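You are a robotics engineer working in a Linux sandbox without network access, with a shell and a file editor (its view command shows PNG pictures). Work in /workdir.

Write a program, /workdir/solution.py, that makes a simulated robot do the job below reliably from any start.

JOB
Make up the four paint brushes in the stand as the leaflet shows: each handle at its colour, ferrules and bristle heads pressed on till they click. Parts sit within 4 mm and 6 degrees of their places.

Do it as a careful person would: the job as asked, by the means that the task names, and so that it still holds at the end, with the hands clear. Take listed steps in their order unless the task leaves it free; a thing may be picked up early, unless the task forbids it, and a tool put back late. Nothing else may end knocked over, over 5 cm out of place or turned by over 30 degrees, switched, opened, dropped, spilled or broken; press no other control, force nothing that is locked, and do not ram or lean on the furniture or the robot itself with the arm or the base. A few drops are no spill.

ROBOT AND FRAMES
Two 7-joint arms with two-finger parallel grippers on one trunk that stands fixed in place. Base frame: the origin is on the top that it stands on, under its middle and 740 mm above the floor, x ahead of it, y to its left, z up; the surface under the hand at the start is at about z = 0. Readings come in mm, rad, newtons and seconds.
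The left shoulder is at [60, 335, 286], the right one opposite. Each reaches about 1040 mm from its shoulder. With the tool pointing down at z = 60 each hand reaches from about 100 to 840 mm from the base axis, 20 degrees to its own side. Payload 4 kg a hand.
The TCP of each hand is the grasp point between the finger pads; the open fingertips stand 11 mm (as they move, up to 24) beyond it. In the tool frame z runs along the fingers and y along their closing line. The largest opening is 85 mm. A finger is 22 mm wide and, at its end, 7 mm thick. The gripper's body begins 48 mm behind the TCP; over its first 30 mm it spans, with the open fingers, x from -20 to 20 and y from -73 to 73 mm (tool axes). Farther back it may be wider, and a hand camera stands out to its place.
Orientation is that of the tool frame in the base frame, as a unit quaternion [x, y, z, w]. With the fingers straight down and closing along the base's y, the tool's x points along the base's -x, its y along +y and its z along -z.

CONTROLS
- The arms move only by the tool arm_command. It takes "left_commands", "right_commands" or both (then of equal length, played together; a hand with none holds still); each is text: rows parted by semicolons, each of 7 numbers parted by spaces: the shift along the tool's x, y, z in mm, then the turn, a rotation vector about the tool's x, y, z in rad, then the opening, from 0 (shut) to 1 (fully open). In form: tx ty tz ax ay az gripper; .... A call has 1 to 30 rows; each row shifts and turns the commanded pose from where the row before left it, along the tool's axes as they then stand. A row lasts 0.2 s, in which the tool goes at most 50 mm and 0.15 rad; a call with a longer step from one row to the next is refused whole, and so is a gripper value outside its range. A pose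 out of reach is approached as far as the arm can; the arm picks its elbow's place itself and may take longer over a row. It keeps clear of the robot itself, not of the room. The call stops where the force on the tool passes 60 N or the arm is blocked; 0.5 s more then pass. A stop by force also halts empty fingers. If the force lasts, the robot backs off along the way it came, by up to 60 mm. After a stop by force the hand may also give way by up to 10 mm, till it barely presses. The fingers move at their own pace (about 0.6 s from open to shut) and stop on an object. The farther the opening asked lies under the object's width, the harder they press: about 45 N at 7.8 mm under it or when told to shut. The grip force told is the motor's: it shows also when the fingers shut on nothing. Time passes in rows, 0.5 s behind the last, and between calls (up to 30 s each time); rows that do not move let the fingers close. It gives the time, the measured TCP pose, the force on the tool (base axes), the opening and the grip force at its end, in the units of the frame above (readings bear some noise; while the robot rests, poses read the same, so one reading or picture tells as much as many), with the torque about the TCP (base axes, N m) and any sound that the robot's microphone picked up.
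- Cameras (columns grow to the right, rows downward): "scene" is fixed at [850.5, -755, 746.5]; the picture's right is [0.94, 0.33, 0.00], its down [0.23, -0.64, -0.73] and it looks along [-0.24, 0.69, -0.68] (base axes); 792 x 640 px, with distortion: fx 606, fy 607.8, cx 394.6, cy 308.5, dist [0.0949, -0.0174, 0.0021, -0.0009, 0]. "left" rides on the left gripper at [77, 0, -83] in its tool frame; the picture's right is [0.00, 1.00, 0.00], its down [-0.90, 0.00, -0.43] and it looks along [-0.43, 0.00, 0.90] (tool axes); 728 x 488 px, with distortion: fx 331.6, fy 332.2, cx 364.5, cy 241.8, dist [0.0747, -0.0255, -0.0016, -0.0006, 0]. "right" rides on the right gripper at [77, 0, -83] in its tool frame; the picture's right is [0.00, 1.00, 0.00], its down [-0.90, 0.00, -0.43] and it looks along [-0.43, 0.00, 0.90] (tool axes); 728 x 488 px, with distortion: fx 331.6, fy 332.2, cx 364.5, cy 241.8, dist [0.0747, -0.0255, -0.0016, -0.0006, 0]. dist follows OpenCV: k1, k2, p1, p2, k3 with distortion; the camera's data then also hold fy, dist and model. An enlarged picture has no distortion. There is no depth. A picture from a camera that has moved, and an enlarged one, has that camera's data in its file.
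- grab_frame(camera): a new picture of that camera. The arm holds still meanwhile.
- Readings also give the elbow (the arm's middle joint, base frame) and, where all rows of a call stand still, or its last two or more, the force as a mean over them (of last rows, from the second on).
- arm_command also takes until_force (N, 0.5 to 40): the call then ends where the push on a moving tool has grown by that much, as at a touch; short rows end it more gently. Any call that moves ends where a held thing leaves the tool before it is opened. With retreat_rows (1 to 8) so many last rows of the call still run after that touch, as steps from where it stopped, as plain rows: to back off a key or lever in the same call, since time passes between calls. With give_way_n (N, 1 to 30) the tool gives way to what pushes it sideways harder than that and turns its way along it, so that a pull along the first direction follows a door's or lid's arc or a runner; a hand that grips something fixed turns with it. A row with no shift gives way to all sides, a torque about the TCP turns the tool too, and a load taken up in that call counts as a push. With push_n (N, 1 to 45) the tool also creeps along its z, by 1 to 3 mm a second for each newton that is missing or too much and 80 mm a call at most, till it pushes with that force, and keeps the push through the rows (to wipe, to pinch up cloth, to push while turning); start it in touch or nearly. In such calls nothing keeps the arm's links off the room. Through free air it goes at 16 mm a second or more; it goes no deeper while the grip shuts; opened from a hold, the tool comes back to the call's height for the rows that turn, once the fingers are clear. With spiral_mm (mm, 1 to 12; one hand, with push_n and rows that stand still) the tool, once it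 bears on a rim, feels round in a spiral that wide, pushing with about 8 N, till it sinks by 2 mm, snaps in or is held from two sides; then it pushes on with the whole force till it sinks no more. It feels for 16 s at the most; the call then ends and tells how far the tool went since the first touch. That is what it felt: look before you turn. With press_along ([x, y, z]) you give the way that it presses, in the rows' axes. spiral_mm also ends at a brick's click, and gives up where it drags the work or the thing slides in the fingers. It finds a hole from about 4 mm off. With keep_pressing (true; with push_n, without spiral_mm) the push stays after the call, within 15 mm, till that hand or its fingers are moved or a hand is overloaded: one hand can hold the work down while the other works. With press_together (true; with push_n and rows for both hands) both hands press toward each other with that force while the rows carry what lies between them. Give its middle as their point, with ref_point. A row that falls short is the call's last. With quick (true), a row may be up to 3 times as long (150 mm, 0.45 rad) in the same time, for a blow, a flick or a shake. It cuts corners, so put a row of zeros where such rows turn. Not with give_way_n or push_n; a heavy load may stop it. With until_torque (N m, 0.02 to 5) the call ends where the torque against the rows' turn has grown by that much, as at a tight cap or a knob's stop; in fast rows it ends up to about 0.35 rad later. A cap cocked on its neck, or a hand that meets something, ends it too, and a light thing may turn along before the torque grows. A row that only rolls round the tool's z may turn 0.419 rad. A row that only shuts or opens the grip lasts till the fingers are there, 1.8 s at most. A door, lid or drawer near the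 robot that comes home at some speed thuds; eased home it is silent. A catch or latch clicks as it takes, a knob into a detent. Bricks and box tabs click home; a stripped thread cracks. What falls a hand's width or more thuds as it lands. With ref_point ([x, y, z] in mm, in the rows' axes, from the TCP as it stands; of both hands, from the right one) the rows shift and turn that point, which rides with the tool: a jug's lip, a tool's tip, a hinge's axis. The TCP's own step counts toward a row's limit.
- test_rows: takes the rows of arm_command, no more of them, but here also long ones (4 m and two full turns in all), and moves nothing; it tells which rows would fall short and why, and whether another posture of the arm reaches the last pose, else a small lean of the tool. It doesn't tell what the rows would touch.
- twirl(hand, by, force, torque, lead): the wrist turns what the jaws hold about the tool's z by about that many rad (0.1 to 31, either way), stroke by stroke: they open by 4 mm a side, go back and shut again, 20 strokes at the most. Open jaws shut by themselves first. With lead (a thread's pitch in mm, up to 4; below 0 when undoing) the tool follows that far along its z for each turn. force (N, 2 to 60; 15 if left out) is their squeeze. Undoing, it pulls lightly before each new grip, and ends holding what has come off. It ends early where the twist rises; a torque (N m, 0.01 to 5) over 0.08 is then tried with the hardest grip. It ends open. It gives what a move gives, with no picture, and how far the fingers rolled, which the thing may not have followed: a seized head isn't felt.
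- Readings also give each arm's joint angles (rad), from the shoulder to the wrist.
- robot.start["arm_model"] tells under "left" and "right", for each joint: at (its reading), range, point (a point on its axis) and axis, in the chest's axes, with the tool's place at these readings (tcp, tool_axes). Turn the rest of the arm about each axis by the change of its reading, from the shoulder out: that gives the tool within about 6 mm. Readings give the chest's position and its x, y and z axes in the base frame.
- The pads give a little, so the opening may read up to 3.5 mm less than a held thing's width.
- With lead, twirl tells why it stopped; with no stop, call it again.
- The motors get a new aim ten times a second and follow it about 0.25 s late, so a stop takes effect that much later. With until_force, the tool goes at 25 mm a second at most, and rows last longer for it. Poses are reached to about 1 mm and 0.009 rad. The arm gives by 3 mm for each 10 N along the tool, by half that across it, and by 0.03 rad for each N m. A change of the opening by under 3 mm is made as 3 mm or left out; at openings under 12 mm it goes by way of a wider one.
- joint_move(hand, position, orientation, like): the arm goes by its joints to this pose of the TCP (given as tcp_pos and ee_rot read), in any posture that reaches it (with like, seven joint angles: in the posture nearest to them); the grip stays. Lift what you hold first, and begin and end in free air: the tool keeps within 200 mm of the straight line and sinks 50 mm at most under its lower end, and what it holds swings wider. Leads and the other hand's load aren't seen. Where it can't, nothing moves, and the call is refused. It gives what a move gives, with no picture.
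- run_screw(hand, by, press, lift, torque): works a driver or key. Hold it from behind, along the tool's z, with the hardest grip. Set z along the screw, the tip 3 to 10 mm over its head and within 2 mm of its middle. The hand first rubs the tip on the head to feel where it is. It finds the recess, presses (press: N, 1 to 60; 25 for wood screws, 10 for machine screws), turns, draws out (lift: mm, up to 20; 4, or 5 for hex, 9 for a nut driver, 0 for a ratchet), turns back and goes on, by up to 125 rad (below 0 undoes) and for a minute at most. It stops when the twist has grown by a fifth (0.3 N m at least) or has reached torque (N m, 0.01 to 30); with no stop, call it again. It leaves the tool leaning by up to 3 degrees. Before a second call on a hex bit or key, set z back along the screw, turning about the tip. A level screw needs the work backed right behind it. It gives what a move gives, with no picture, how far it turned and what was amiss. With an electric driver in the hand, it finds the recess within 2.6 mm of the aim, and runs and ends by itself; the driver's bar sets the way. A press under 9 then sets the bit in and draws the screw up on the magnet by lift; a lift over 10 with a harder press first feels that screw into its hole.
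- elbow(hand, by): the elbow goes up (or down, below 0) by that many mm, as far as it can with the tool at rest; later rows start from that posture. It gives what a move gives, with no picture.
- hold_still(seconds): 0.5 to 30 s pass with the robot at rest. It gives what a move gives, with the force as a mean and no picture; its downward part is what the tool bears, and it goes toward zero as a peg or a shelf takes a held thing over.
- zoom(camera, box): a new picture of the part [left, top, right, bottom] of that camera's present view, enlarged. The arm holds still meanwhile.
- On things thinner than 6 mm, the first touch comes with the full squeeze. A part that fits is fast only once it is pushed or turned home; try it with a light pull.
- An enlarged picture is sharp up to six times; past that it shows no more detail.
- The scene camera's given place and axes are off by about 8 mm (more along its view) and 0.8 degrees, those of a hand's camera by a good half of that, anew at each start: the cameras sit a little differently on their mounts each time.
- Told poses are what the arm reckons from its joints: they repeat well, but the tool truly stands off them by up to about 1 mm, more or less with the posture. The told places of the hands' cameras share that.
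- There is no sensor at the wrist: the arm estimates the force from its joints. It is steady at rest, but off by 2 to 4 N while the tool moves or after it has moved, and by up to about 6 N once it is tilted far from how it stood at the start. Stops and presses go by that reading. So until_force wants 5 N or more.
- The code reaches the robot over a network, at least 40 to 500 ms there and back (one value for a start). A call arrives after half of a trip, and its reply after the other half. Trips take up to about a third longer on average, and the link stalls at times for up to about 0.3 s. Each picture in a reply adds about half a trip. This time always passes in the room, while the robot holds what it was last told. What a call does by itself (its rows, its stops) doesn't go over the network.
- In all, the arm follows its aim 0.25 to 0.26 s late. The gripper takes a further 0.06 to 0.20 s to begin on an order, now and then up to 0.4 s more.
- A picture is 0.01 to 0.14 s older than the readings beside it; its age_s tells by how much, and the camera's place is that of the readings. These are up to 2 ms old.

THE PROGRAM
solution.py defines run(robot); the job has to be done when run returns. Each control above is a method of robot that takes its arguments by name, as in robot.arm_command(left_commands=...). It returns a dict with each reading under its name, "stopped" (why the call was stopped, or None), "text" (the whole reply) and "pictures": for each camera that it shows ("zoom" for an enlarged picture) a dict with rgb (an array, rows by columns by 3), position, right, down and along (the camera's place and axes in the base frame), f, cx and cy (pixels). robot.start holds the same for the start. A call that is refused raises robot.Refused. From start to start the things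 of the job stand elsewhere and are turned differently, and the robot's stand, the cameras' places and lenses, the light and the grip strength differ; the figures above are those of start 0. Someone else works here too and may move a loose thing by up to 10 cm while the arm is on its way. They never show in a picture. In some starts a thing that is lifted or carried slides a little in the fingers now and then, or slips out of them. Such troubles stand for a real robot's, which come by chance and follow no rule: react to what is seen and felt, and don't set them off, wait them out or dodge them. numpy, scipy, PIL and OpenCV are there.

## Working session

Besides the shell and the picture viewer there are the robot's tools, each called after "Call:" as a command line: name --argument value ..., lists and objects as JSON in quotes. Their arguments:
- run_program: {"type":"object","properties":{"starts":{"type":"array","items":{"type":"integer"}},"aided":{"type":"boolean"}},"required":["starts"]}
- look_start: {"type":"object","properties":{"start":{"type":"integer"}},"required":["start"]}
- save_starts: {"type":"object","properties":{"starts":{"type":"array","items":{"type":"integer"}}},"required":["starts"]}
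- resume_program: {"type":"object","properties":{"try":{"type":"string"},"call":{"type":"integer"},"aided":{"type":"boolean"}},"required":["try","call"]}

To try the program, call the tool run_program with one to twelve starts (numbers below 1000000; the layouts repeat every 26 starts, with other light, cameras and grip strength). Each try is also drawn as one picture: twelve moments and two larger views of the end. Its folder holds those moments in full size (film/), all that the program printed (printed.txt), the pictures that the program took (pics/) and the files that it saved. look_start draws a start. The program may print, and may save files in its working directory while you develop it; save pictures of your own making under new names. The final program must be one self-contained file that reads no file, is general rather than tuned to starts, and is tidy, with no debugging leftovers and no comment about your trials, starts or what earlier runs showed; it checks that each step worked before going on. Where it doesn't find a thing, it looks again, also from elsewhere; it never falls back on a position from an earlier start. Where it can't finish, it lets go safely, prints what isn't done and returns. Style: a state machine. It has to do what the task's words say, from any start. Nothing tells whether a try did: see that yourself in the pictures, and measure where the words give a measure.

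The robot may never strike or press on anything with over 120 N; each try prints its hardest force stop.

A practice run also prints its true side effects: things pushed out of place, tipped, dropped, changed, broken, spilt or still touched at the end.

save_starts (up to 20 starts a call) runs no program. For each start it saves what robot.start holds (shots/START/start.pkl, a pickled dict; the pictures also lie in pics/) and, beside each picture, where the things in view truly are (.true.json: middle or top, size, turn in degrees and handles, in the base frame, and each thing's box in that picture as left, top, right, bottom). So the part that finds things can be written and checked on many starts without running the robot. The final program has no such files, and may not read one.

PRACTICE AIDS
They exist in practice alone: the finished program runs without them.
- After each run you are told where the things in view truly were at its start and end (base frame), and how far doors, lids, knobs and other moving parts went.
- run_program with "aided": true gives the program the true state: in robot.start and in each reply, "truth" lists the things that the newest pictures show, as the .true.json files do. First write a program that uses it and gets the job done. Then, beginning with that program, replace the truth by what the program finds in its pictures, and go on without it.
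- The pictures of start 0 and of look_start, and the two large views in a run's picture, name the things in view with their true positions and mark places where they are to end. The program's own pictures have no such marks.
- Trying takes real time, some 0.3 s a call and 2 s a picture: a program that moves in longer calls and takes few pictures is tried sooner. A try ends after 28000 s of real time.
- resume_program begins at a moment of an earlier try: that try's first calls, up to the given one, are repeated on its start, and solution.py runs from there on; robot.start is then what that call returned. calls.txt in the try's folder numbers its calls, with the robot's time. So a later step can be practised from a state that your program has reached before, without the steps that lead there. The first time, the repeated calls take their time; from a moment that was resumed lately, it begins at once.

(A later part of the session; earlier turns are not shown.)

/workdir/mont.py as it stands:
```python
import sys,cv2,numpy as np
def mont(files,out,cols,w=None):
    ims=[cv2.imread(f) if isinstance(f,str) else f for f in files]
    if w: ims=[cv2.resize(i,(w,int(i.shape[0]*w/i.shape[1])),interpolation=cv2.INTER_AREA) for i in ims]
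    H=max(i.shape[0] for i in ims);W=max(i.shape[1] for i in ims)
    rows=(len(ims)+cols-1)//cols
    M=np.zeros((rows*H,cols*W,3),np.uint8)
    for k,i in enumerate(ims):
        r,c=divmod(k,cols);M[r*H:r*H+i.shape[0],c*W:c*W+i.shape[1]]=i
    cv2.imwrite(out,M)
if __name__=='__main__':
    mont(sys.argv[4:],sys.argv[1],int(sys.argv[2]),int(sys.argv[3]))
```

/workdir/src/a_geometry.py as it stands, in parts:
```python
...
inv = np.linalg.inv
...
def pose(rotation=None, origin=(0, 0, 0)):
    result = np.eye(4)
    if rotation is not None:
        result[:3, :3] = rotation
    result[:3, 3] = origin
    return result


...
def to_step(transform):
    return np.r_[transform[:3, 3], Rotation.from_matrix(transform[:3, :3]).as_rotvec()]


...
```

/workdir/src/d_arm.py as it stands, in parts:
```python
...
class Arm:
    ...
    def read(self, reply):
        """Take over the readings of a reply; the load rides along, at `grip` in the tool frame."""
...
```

Call:
run_program --starts '[0,4,6,8,17,25]' --aided true

```text
start 0: the program ran to its end; ended at 87 s after 65 calls; force stops 0; side effects: none; picture: runs/011_start0/film.png
truly, at the start (base frame, mm): blue brush handle middle [482.0, -375.0, 17.0], turned 90.0 degrees; orange brush handle middle [482.0, -270.0, 17.0], turned 90.0 degrees; yellow brush handle middle [481.0, 240.0, 17.0], turned 90.0 degrees; red brush handle middle [481.0, 330.0, 17.0], turned 90.0 degrees; double tin ferrule middle [680.0, -425.0, 18.0], turned 9.0 degrees; twin bristle head middle [633.0, 30.0, 44.0], turned 90.0 degrees; twin bristle head middle [703.0, 48.0, 14.0], turned 103.0 degrees; wide tin ferrule middle [648.0, -223.0, 18.0], turned 157.0 degrees; wide bristle head middle [633.0, 176.0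, 44.0], turned 90.0 degrees; medium tin ferrule middle [573.0, -183.0, 18.0], turned 140.0 degrees; medium bristle head middle [633.0, 262.0, 44.0], turned 90.0 degrees; narrow tin ferrule middle [613.0, -41.0, 18.0], turned 174.0 degrees; narrow bristle head middle [633.0, 330.0, 44.0], turned 90.0 degrees; brush stand middle [483.0, -15.0, 40.0], turned 90.0 degrees; brush job board middle [533.0, -15.0, 9.0], turned 90.0 degrees; brush leaflet middle [200.0, -47.0, 133.0], turned 82.0 degrees
truly, at the end (base frame, mm): blue brush handle middle [482.0, -375.0, 17.0], turned 90.0 degrees; orange brush handle middle [482.0, -270.0, 17.0], turned 90.0 degrees; yellow brush handle middle [481.0, 240.0, 17.0], turned 90.0 degrees; red brush handle middle [481.0, 330.0, 17.0], turned 90.0 degrees; double tin ferrule middle [680.0, -425.0, 18.0], turned 9.0 degrees; twin bristle head middle [633.0, 30.0, 44.0], turned 90.0 degrees; twin bristle head middle [703.0, 48.0, 14.0], turned 103.0 degrees; wide tin ferrule middle [648.0, -223.0, 18.0], turned 157.0 degrees; wide bristle head middle [633.0, 176.0, 44.0], turned 90.0 degrees; medium tin ferrule middle [573.0, -183.0, 18.0], turned 140.0 degrees; medium bristle head middle [633.0, 262.0, 44.0], turned 90.0 degrees; narrow tin ferrule middle [613.0, -41.0, 18.0], turned 174.0 degrees; narrow bristle head middle [633.0, 330.0, 44.0], turned 90.0 degrees

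start 4: the program ran to its end; ended at 103 s after 63 calls; force stops 0; side effects: none; picture: runs/011_start4/film.png
truly, at the start (base frame, mm): blue brush handle middle [217.0, -181.0, 17.0], turned 45.0 degrees; orange brush handle middle [291.0, -107.0, 17.0], turned 45.0 degrees; yellow brush handle middle [652.0, 253.0, 17.0], turned 45.0 degrees; red brush handle middle [715.0, 317.0, 17.0], turned 45.0 degrees; double tin ferrule middle [343.0, -340.0, 18.0], turned -32.0 degrees; twin bristle head middle [632.0, -45.0, 15.0], turned 106.0 degrees; twin bristle head middle [697.0, 19.0, 15.0], turned -18.0 degrees; wide tin ferrule middle [402.0, -211.0, 26.0], turned 45.0 degrees; wide bristle head middle [713.0, 101.0, 44.0], turned 45.0 degrees; medium tin ferrule middle [453.0, -79.0, 18.0], turned -109.0 degrees; medium bristle head middle [774.0, 162.0, 44.0], turned 45.0 degrees; narrow tin ferrule middle [561.0, -96.0, 18.0], turned -67.0 degrees; narrow bristle head middle [822.0, 209.0, 44.0], turned 45.0 degrees; brush leaflet middle [381.0, 342.0, 133.0], turned 43.0 degrees; brush stand middle [472.0, 72.0, 40.0], turned 45.0 degrees; brush job board middle [508.0, 37.0, 9.0], turned 45.0 degrees
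truly, at the end (base frame, mm): blue brush handle middle [217.0, -181.0, 17.0], turned 45.0 degrees; orange brush handle middle [291.0, -107.0, 17.0], turned 45.0 degrees; yellow brush handle middle [652.0, 253.0, 17.0], turned 45.0 degrees; red brush handle middle [715.0, 317.0, 17.0], turned 45.0 degrees; double tin ferrule middle [343.0, -340.0, 18.0], turned -32.0 degrees; twin bristle head middle [632.0, -45.0, 15.0], turned 106.0 degrees; twin bristle head middle [697.0, 19.0, 15.0], turned -18.0 degrees; wide tin ferrule middle [402.0, -211.0, 26.0], turned 45.0 degrees; wide bristle head middle [713.0, 101.0, 44.0], turned 45.0 degrees; medium tin ferrule middle [453.0, -79.0, 18.0], turned -109.0 degrees; medium bristle head middle [774.0, 162.0, 44.0], turned 45.0 degrees; narrow tin ferrule middle [561.0, -96.0, 18.0], turned -67.0 degrees; narrow bristle head middle [822.0, 209.0, 44.0], turned 45.0 degrees; brush leaflet middle [381.0, 342.0, 133.0], turned 43.0 degrees

start 6: the program ran to its end; ended at 110 s after 68 calls; force stops 0; side effects: none; picture: runs/011_start6/film.png
truly, at the start (base frame, mm): blue brush handle middle [712.0, -243.0, 17.0], turned 135.0 degrees; orange brush handle middle [637.0, -169.0, 17.0], turned 135.0 degrees; yellow brush handle middle [277.0, 192.0, 17.0], turned 135.0 degrees; red brush handle middle [213.0, 256.0, 17.0], turned 135.0 degrees; double tin ferrule middle [840.0, -76.0, 18.0], turned 52.0 degrees; twin bristle head middle [533.0, 150.0, 44.0], turned 135.0 degrees; twin bristle head middle [480.0, 270.0, 15.0], turned 24.0 degrees; wide tin ferrule middle [769.0, -45.0, 18.0], turned 22.0 degrees; wide bristle head middle [429.0, 254.0, 44.0], turned 135.0 degrees;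 medium tin ferrule middle [744.0, 38.0, 16.0], turned 137.0 degrees; medium bristle head middle [368.0, 315.0, 44.0], turned 135.0 degrees; narrow tin ferrule middle [668.0, 74.0, 18.0], turned 45.0 degrees; narrow bristle head middle [321.0, 362.0, 44.0], turned 135.0 degrees; brush stand middle [458.0, 13.0, 40.0], turned 135.0 degrees; brush leaflet middle [308.0, -234.0, 133.0], turned 139.0 degrees; brush job board middle [494.0, 48.0, 9.0], turned 135.0 degrees
truly, at the end (base frame, mm): blue brush handle middle [712.0, -243.0, 17.0], turned 135.0 degrees; orange brush handle middle [637.0, -169.0, 17.0], turned 135.0 degrees; yellow brush handle middle [277.0, 192.0, 17.0], turned 135.0 degrees; red brush handle middle [213.0, 256.0, 17.0], turned 135.0 degrees; double tin ferrule middle [840.0, -76.0, 18.0], turned 52.0 degrees; twin bristle head middle [533.0, 150.0, 44.0], turned 135.0 degrees; twin bristle head middle [480.0, 270.0, 15.0], turned 24.0 degrees; wide tin ferrule middle [769.0, -45.0, 18.0], turned 22.0 degrees; wide bristle head middle [429.0, 254.0, 44.0], turned 135.0 degrees; medium tin ferrule middle [744.0, 38.0, 16.0], turned 137.0 degrees; medium bristle head middle [368.0, 315.0, 44.0], turned 135.0 degrees; narrow tin ferrule middle [668.0, 74.0, 18.0], turned 45.0 degrees; narrow bristle head middle [321.0, 362.0, 44.0], turned 135.0 degrees; brush leaflet middle [308.0, -234.0, 133.0], turned 139.0 degrees

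start 8: the program ran to its end; ended at 102 s after 63 calls; force stops 0; side effects: none; picture: runs/011_start8/film.png
truly, at the start (base frame, mm): blue brush handle middle [217.0, -181.0, 17.0], turned 45.0 degrees; orange brush handle middle [291.0, -107.0, 17.0], turned 45.0 degrees; yellow brush handle middle [652.0, 253.0, 17.0], turned 45.0 degrees; red brush handle middle [715.0, 317.0, 17.0], turned 45.0 degrees; double tin ferrule middle [319.0, -340.0, 18.0], turned 17.0 degrees; twin bristle head middle [677.0, -44.0, 13.0], turned -147.0 degrees; twin bristle head middle [717.0, 0.0, 13.0], turned 109.0 degrees; wide tin ferrule middle [381.0, -206.0, 18.0], turned 47.0 degrees; wide bristle head middle [713.0, 101.0, 44.0], turned 45.0 degrees; medium tin ferrule middle [477.0, -193.0, 18.0], turned 62.0 degrees; medium bristle head middle [774.0, 162.0, 44.0], turned 45.0 degrees; narrow tin ferrule middle [570.0, -122.0, 18.0], turned -37.0 degrees; narrow bristle head middle [822.0, 209.0, 44.0], turned 45.0 degrees; brush leaflet middle [280.0, 224.0, 133.0], turned 45.0 degrees; brush stand middle [472.0, 72.0, 40.0], turned 45.0 degrees; brush job board middle [508.0, 37.0, 9.0], turned 45.0 degrees
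truly, at the end (base frame, mm): blue brush handle middle [217.0, -181.0, 17.0], turned 45.0 degrees; orange brush handle middle [291.0, -107.0, 17.0], turned 45.0 degrees; yellow brush handle middle [652.0, 253.0, 17.0], turned 45.0 degrees; red brush handle middle [715.0, 317.0, 17.0], turned 45.0 degrees; double tin ferrule middle [319.0, -340.0, 18.0], turned 17.0 degrees; twin bristle head middle [677.0, -44.0, 13.0], turned -147.0 degrees; twin bristle head middle [717.0, 0.0, 13.0], turned 109.0 degrees; wide tin ferrule middle [381.0, -206.0, 18.0], turned 47.0 degrees; wide bristle head middle [713.0, 101.0, 44.0], turned 45.0 degrees; medium tin ferrule middle [477.0, -193.0, 18.0], turned 62.0 degrees; medium bristle head middle [774.0, 162.0, 44.0], turned 45.0 degrees; narrow tin ferrule middle [570.0, -122.0, 18.0], turned -37.0 degrees; narrow bristle head middle [822.0, 209.0, 44.0], turned 45.0 degrees; brush leaflet middle [280.0, 224.0, 133.0], turned 45.0 degrees

start 17: the program ran to its end; ended at 90 s after 65 calls; force stops 0; side effects: none; picture: runs/011_start17/film.png
truly, at the start (base frame, mm): blue brush handle middle [482.0, -375.0, 17.0], turned 90.0 degrees; orange brush handle middle [482.0, -270.0, 17.0], turned 90.0 degrees; yellow brush handle middle [481.0, 240.0, 17.0], turned 90.0 degrees; red brush handle middle [481.0, 330.0, 17.0], turned 90.0 degrees; double tin ferrule middle [693.0, -439.0, 18.0], turned 158.0 degrees; twin bristle head middle [687.0, 13.0, 15.0], turned 27.0 degrees; twin bristle head middle [706.0, 97.0, 13.0], turned 77.0 degrees; wide tin ferrule middle [633.0, -265.0, 26.0], turned 90.0 degrees; wide bristle head middle [633.0, 176.0, 44.0], turned 90.0 degrees; medium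 tin ferrule middle [694.0, -215.0, 18.0], turned 141.0 degrees; medium bristle head middle [633.0, 262.0, 44.0], turned 90.0 degrees; narrow tin ferrule middle [562.0, -154.0, 18.0], turned 87.0 degrees; narrow bristle head middle [633.0, 330.0, 44.0], turned 90.0 degrees; brush leaflet middle [226.0, 23.0, 133.0], turned 89.0 degrees; brush stand middle [483.0, -15.0, 40.0], turned 90.0 degrees; brush job board middle [533.0, -15.0, 9.0], turned 90.0 degrees
truly, at the end (base frame, mm): blue brush handle middle [482.0, -375.0, 17.0], turned 90.0 degrees; orange brush handle middle [482.0, -270.0, 17.0], turned 90.0 degrees; yellow brush handle middle [481.0, 240.0, 17.0], turned 90.0 degrees; red brush handle middle [481.0, 330.0, 17.0], turned 90.0 degrees; double tin ferrule middle [693.0, -439.0, 18.0], turned 158.0 degrees; twin bristle head middle [687.0, 13.0, 15.0], turned 27.0 degrees; twin bristle head middle [706.0, 97.0, 13.0], turned 77.0 degrees; wide tin ferrule middle [633.0, -265.0, 26.0], turned 90.0 degrees; wide bristle head middle [633.0, 176.0, 44.0], turned 90.0 degrees; medium tin ferrule middle [694.0, -215.0, 18.0], turned 141.0 degrees; medium bristle head middle [633.0, 262.0, 44.0], turned 90.0 degrees; narrow tin ferrule middle [562.0, -154.0, 18.0], turned 87.0 degrees; narrow bristle head middle [633.0, 330.0, 44.0], turned 90.0 degrees

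start 25: the program ran to its end; ended at 94 s after 66 calls; force stops 0; side effects: none; picture: runs/011_start25/film.png
truly, at the start (base frame, mm): blue brush handle middle [676.0, -278.0, 17.0], turned 135.0 degrees; orange brush handle middle [602.0, -204.0, 17.0], turned 135.0 degrees; yellow brush handle middle [241.0, 157.0, 17.0], turned 135.0 degrees; red brush handle middle [178.0, 220.0, 17.0], turned 135.0 degrees; double tin ferrule middle [867.0, -202.0, 16.0], turned -33.0 degrees; twin bristle head middle [509.0, 165.0, 15.0], turned -140.0 degrees; twin bristle head middle [425.0, 137.0, 15.0], turned 44.0 degrees; wide tin ferrule middle [717.0, -66.0, 18.0], turned -37.0 degrees; wide bristle head middle [394.0, 218.0, 44.0], turned 135.0 degrees; medium tin ferrule middle [639.0, -26.0, 26.0], turned 135.0 degrees; medium bristle head middle [333.0, 279.0, 44.0], turned 135.0 degrees; narrow tin ferrule middle [585.0, -56.0, 18.0], turned 163.0 degrees; narrow bristle head middle [285.0, 327.0, 44.0], turned 135.0 degrees; brush stand middle [423.0, -23.0, 40.0], turned 135.0 degrees; brush leaflet middle [251.0, -215.0, 133.0], turned 136.0 degrees; brush job board middle [458.0, 13.0, 9.0], turned 135.0 degrees
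truly, at the end (base frame, mm): blue brush handle middle [676.0, -278.0, 17.0], turned 135.0 degrees; orange brush handle middle [602.0, -204.0, 17.0], turned 135.0 degrees; yellow brush handle middle [241.0, 157.0, 17.0], turned 135.0 degrees; red brush handle middle [178.0, 220.0, 17.0], turned 135.0 degrees; double tin ferrule middle [867.0, -202.0, 16.0], turned -33.0 degrees; twin bristle head middle [509.0, 165.0, 15.0], turned -140.0 degrees; twin bristle head middle [425.0, 137.0, 15.0], turned 44.0 degrees; wide tin ferrule middle [717.0, -66.0, 18.0], turned -37.0 degrees; wide bristle head middle [394.0, 218.0, 44.0], turned 135.0 degrees; medium tin ferrule middle [639.0, -26.0, 26.0], turned 135.0 degrees; medium bristle head middle [333.0, 279.0, 44.0], turned 135.0 degrees; narrow tin ferrule middle [585.0, -56.0, 18.0], turned 163.0 degrees; narrow bristle head middle [285.0, 327.0, 44.0], turned 135.0 degrees; brush leaflet middle [251.0, -215.0, 133.0], turned 136.0 degrees
```

```bash
cd /workdir; d=$(ls -d runs/* | tail -1); cat $d/log.txt | cut -c1-150; grep -h real runs/*/log.txt; du -sh $d
```

```text
left [-0.29  0.1   0.    1.46 -0.    1.59  0.29] [-0.34  0.01 -0.38 -0.01  0.04 -0.   -0.04] [ 0.1 -0.1  0.1]
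right [-0.29  0.1   0.    1.46  0.    1.59  0.29] [-0.02 -0.   -0.02  0.    0.   -0.   -0.  ] [0.5 0.2 0.2]
left [ 0.48  0.23 -0.    1.88 -0.09  0.82  0.35] [-0.55  0.08 -0.7  -0.02  0.3   0.02 -0.29] [ 0.01 -0.67 -0.63]
left [ 0.31  0.49  0.    1.25 -0.21  1.47  1.9 ] [-0.53  0.21 -1.06 -0.02  0.58  0.03 -0.46] [ 0.77 -0.48  0.67]
no left 0
left [ 0.81  0.36  0.    1.46  0.23  1.3  -1.48] [-0.19  0.02 -0.28 -0.01  0.11  0.03 -0.09] [ 0.26 -0.42 -0.06]
left [ 0.73  0.67  0.    1.1   0.15  1.53 -2.41] [-0.01  0.   -0.02 -0.    0.01  0.    0.  ] [-0.51 -0.65 -0.85]
left [ 0.37  0.76 -0.23  0.95  0.06  1.65  2.67] [-0.29  0.23 -0.96 -0.02  0.66  0.15 -0.39] [-1.03 -0.15 -0.05]
left [-0.29  0.1   0.    1.46 -0.    1.59  0.29] [-0.49  0.02 -0.56 -0.01  0.06 -0.01 -0.07] [ 0.81 -0.1  -0.99]
right [ 0.99  0.73 -0.    1.06  0.22  1.41 -1.81] [-0.03  0.   -0.06 -0.01  0.03  0.01 -0.02] [0.29 1.13 1.38]
no right -80
right [ 1.24  0.98  0.    0.97  0.58  1.53 -2.16] [ 0.05 -0.01  0.11  0.01 -0.08 -0.03  0.04] [-0.49 -0.64  0.6 ]
right [ 0.82  0.36 -0.    1.45  0.05  1.12 -0.22] [-0.29  0.04 -0.43 -0.02  0.2   0.03 -0.16] [-0.07 -0.53  0.18]
right [ 0.58  0.52 -0.    1.37 -0.21  1.16  1.15] [-0.43  0.12 -0.76 -0.02  0.47  0.   -0.35] [-0.14 -0.33 -0.76]
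right [ 0.63  0.99 -0.    0.47 -0.15  1.85  2.39] [-0.14  0.09 -0.85 -0.04  0.71  0.05 -0.19] [ 0.15  0.01 -0.8 ]
right [-0.29  0.1   0.    1.46  0.    1.59  0.29] [-0.28  0.01 -0.31 -0.    0.03  0.   -0.04] [3.1  0.68 0.3 ]
tilt 0 [ 0.15 -0.15 -0.98] [ 0.69 -0.69  0.22]
left [ 0.13  0.54 -0.    0.91 -0.13  1.52  0.65] [-0.3   0.09 -0.71 -0.03  0.45  0.03 -0.24] [-0.34 -0.35 -2.04]
left [-0.29  0.1   0.    1.46 -0.    1.59  0.29] [-0.43  0.02 -0.5  -0.01  0.06  0.   -0.06] [-0.  -0.3  0.4]
tilt 0 [ 0.15 -0.15 -0.98] [ 0.69 -0.69  0.22]
right [ 0.91  0.12  0.    1.52  0.22  1.54 -1.71] [ 0.36 -0.01  0.42  0.02 -0.04 -0.02  0.06] [ 0.44 -1.38 -0.63]
right [-0.29  0.1   0.    1.46  0.    1.59  0.29] [-0.29  0.01 -0.34 -0.01  0.04  0.   -0.04] [-0.6   0.59  2.  ]
real 74.63582015037537 Sun Jan  3 08:35:37 2027
real 67.55699753761292 Sun Jan  3 08:35:29 2027
real 70.21202826499939 Sun Jan  3 08:35:23 2027
real 72.59693574905396 Sun Jan  3 08:35:27 2027
real 74.91480374336243 Sun Jan  3 08:35:28 2027
real 81.13998055458069 Sun Jan  3 08:35:34 2027
real 74.63582015037537 Sun Jan  3 08:35:37 2027
82M	runs/011_start8
```

```bash
cd /workdir; python3 - <<'E'
import pickle,glob,cv2,numpy as np
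from mont import mont
exec(open('src/a_geometry.py').read())
np.set_printoptions(precision=2,suppress=True,linewidth=200)
ims=[];im2=[]
for s in(0,4,6,8,17,25):
    D=pickle.load(open(f'runs/011_start{s}/data.pkl','rb'))
    ims+=[d['pic']['rgb'][...,::-1] for d in D['data'] if d['tag']=='over' and d['cam']!='scene']
    if s in(0,4):
        M=np.array([to_step(inv(d['tool'])@pose(np.column_stack([d['pic'][k] for k in('right','down','along')]),d['pic']['position'])) for d in D['data'] if d['cam']=='left' and d['tag']=='cal'])
        print(M.mean(0)*[1,1,1,1000,1000,1000],M.std(0)*[1,1,1,1000,1000,1000])
mont(ims,'m1.png',3,620)
E
```

```text
[  76.85   -0.63  -83.74 -350.4  -348.85 1543.59] [0.22 0.14 0.23 1.01 1.93 0.68]
[  76.81   -0.77  -83.58 -349.46 -348.76 1542.  ] [0.12 0.24 0.25 1.08 0.77 0.87]
```

View /workdir/m1.png

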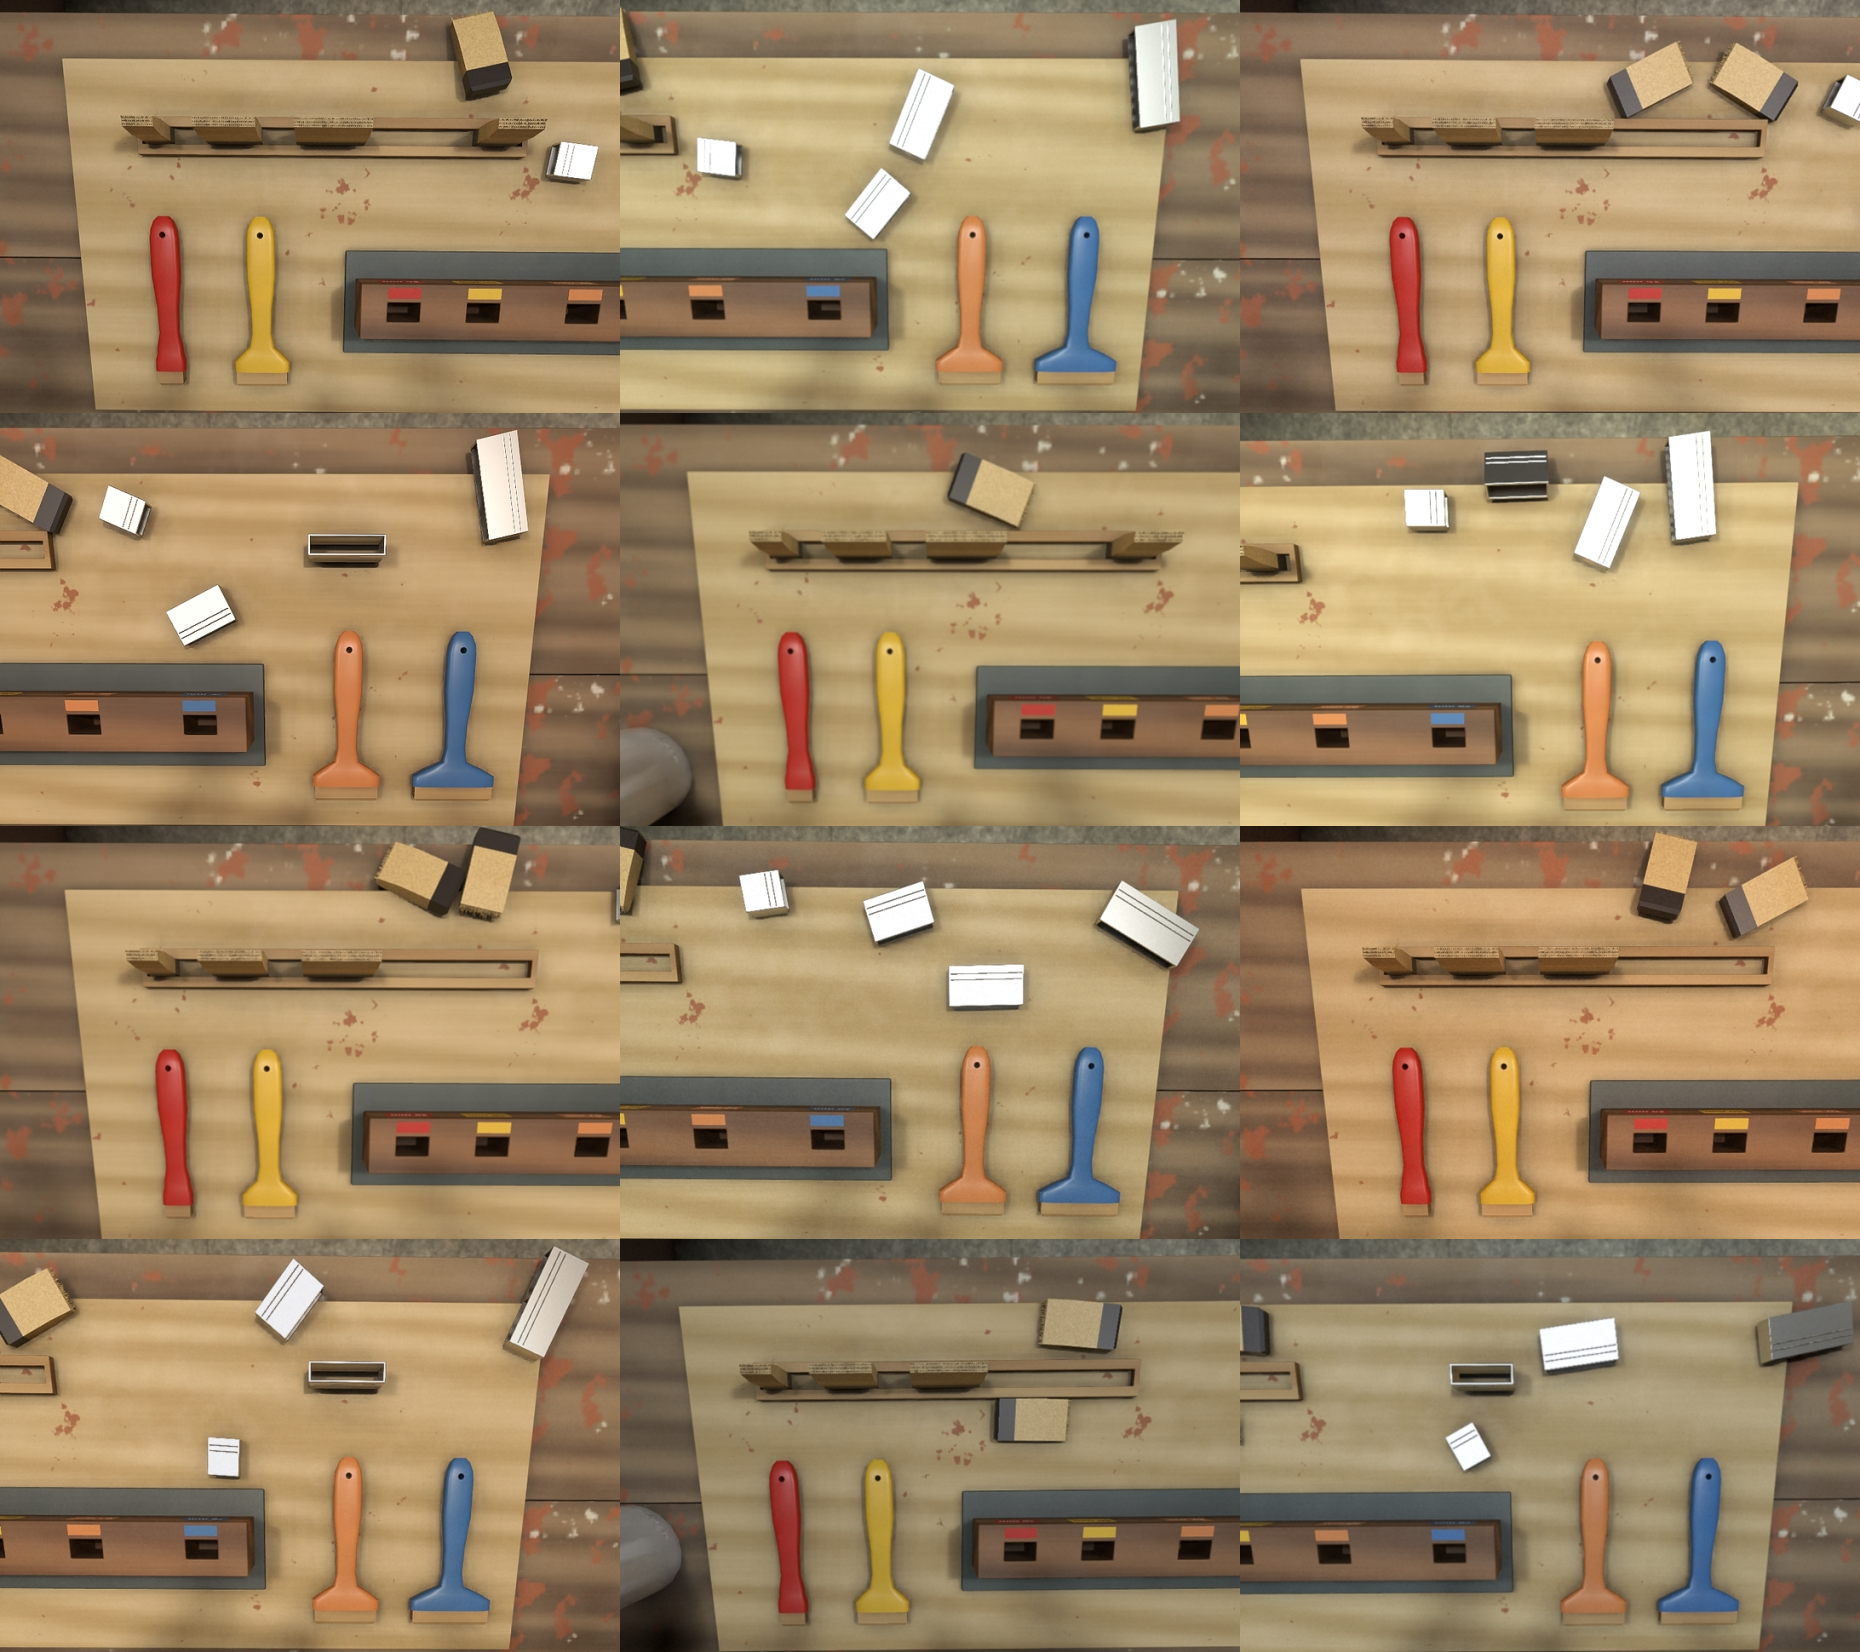

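```bash
cd /workdir && ls -la . src dev runs && cat src/a_geometry.py
```

```text
.:
total 6736
drwxr-xr-x  8 agent agent    4096 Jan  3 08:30 .
drwxr-xr-x 22 root  root     4096 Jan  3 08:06 ..
-rw-r--r--  1 agent agent   31241 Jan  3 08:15 all.txt
drwxr-xr-x  2 agent agent    4096 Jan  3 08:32 dev
-rw-r--r--  1 agent agent 3648533 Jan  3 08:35 m1.png
-rw-r--r--  1 agent agent 3148920 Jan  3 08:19 m2.png
-rw-r--r--  1 agent agent     592 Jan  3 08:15 mont.py
drwxr-xr-x  2 agent agent    4096 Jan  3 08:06 pics
drwxr-xr-x 16 agent agent    4096 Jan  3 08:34 runs
drwxr-xr-x 32 agent agent    4096 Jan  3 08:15 shots
-rw-r--r--  1 agent agent     465 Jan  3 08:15 show.py
-rw-r--r--  1 agent agent    1381 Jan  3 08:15 show2.py
-rw-r--r--  1 agent agent   17973 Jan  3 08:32 solution.py
drwxr-xr-x  2 agent agent    4096 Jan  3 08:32 src
drwxr-xr-x  3 agent agent    4096 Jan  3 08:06 start0

dev:
total 32
drwxr-xr-x 2 agent agent 4096 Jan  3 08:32 .
drwxr-xr-x 8 agent agent 4096 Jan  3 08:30 ..
-rw-r--r-- 1 agent agent 3443 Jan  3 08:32 collect.py
-rw-r--r-- 1 agent agent  654 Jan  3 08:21 k.py
-rw-r--r-- 1 agent agent 1383 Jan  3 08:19 meas.py
-rw-r--r-- 1 agent agent 6924 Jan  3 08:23 x0.py
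-rw-r--r-- 1 agent agent 1183 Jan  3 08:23 x1.py

runs:
total 64
drwxr-xr-x 16 agent agent 4096 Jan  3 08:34 .
drwxr-xr-x  8 agent agent 4096 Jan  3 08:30 ..
drwxr-xr-x  4 agent agent 4096 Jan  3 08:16 003_start1
drwxr-xr-x  4 agent agent 4096 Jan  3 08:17 004_start1
drwxr-xr-x  4 agent agent 4096 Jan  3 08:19 005_start1
drwxr-xr-x  4 agent agent 4096 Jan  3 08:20 006_start1
drwxr-xr-x  4 agent agent 4096 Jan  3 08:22 007_start1
drwxr-xr-x  4 agent agent 4096 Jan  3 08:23 008_start1
drwxr-xr-x  4 agent agent 4096 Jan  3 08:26 009_start1
drwxr-xr-x  4 agent agent 4096 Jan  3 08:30 010_start1
drwxr-xr-x  4 agent agent 4096 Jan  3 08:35 011_start0
drwxr-xr-x  4 agent agent 4096 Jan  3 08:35 011_start17
drwxr-xr-x  4 agent agent 4096 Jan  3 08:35 011_start25
drwxr-xr-x  4 agent agent 4096 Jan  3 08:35 011_start4
drwxr-xr-x  4 agent agent 4096 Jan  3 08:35 011_start6
drwxr-xr-x  4 agent agent 4096 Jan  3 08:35 011_start8

src:
total 28
drwxr-xr-x 2 agent agent 4096 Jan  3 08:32 .
drwxr-xr-x 8 agent agent 4096 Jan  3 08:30 ..
-rw-r--r-- 1 agent agent 4768 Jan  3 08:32 a_geometry.py
-rw-r--r-- 1 agent agent 9762 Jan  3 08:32 d_arm.py
"""Make up four paint brushes in their stand: handles, then ferrules, then bristle heads.

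A part that lies flat is picked up by its sides and passed to the other hand, which
takes it from its top end by its faces; a part that stands is taken that way at once.
All poses come from fitting edge models of the things to the cameras' pictures.
Lengths are in mm; poses are 4 x 4 matrices, in the base frame unless said otherwise.
"""
import itertools
from dataclasses import dataclass, field
from functools import cached_property, lru_cache

import cv2
import numpy as np
from scipy import ndimage
from scipy.optimize import least_squares
from scipy.spatial.transform import Rotation


# ---------------------------------------------------------------- geometry

X, Y, Z = np.eye(3)
inv = np.linalg.inv
norm = np.linalg.norm


def pose(rotation=None, origin=(0, 0, 0)):
    result = np.eye(4)
    if rotation is not None:
        result[:3, :3] = rotation
    result[:3, 3] = origin
    return result


def shift(x=0.0, y=0.0, z=0.0):
    return pose(None, (x, y, z))


def rotation(vector):
    return cv2.Rodrigues(np.array(vector, float))[0]


def turn(axis, degrees):
    return pose(rotation(np.radians(degrees) * np.asarray(axis)))


def unit(vectors):
    return vectors / (norm(vectors, axis=-1, keepdims=True) + 1e-12)


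def frame(z, y, origin=(0, 0, 0)):
    """The pose with this z axis, and its y axis as near to y as can be."""
    z = unit(np.asarray(z, float))
    x = unit(np.cross(y, z))
    return pose(np.column_stack([x, np.cross(z, x), z]), origin)


def moved(transform, points):
    return np.asarray(points, float) @ transform[:3, :3].T + transform[:3, 3]


def from_step(step):
    """The pose of six numbers: a shift and a rotation vector."""
    return pose(rotation(step[3:]), step[:3])


def to_step(transform):
    return np.r_[transform[:3, 3], Rotation.from_matrix(transform[:3, :3]).as_rotvec()]


def spread(mm, degrees):
    """Standard deviations of a step; each argument is one number or three."""
    return np.r_[np.broadcast_to(mm, 3), np.radians(np.broadcast_to(degrees, 3))]


def between(a, b, share):
    step = to_step(inv(a) @ b)
    return a @ from_step(step * share)


class Boxes:
    """A set of oriented boxes, for clearances and lines of sight."""

    def __init__(self, middles, axes, halves):
        self.middles, self.axes, self.halves = middles, axes, halves

    @classmethod
    def of(cls, *spans):
        """Axis-aligned boxes, each given as (x0, x1, y0, y1, z0, z1)."""
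        spans = np.array(spans, float).reshape(-1, 3, 2)
        return cls(spans.mean(2), np.tile(np.eye(3), (len(spans), 1, 1)), np.ptp(spans, axis=2) / 2)

    def at(self, transform):
        return Boxes(moved(transform, self.middles), transform[:3, :3] @ self.axes, self.halves)

    def grown(self, by):
        return Boxes(self.middles, self.axes, self.halves + by)

    def __add__(self, other):
        return Boxes(np.r_[self.middles, other.middles], np.r_[self.axes, other.axes],
                     np.r_[self.halves, other.halves])

    def corners(self):
        signs = np.array(list(itertools.product((-1, 1), repeat=3)))
        offsets = np.einsum("bij,bcj->bci", self.axes, signs * self.halves[:, None])
        return (self.middles[:, None] + offsets).reshape(-1, 3)

    def gap(self, other, far=60.0):
        """A lower bound of the least distance to the other boxes, below 0 where they overlap."""
        apart = other.middles[None] - self.middles[:, None]
        reach = norm(self.halves, axis=1)[:, None] + norm(other.halves, axis=1)
        i, j = np.nonzero(norm(apart, axis=2) - reach < far)
        if not len(i):
            return far
        a, b = self.axes[i], other.axes[j]
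        rows_a, rows_b = a.transpose(0, 2, 1), b.transpose(0, 2, 1)
        across = np.cross(rows_a[:, :, None], rows_b[:, None]).reshape(-1, 9, 3)
        across = np.where(norm(across, axis=2, keepdims=True) > 1e-3, unit(across), rows_a[:, :1])
        ways = np.concatenate([rows_a, rows_b, across], axis=1)
        gaps = (np.abs(ways @ apart[i, j][..., None]) - np.abs(ways @ a) @ self.halves[i][..., None]
                - np.abs(ways @ b) @ other.halves[j][..., None])
        return min(far, gaps.max(axis=1).min())

    def hide(self, points, eye):
        """Which of the points cannot be seen from the eye."""
        start = np.einsum("pbi,bij->pbj", points[:, None] - self.middles, self.axes)
        ray = np.einsum("pi,bij->pbj", eye - points, self.axes) + 1e-9
        first, second = (-self.halves - start) / ray, (self.halves - start) / ray
        enter, leave = np.minimum(first, second).max(2), np.maximum(first, second).min(2)
        return ((np.maximum(enter, 0) < leave) & (leave < 1)).any(1)
```

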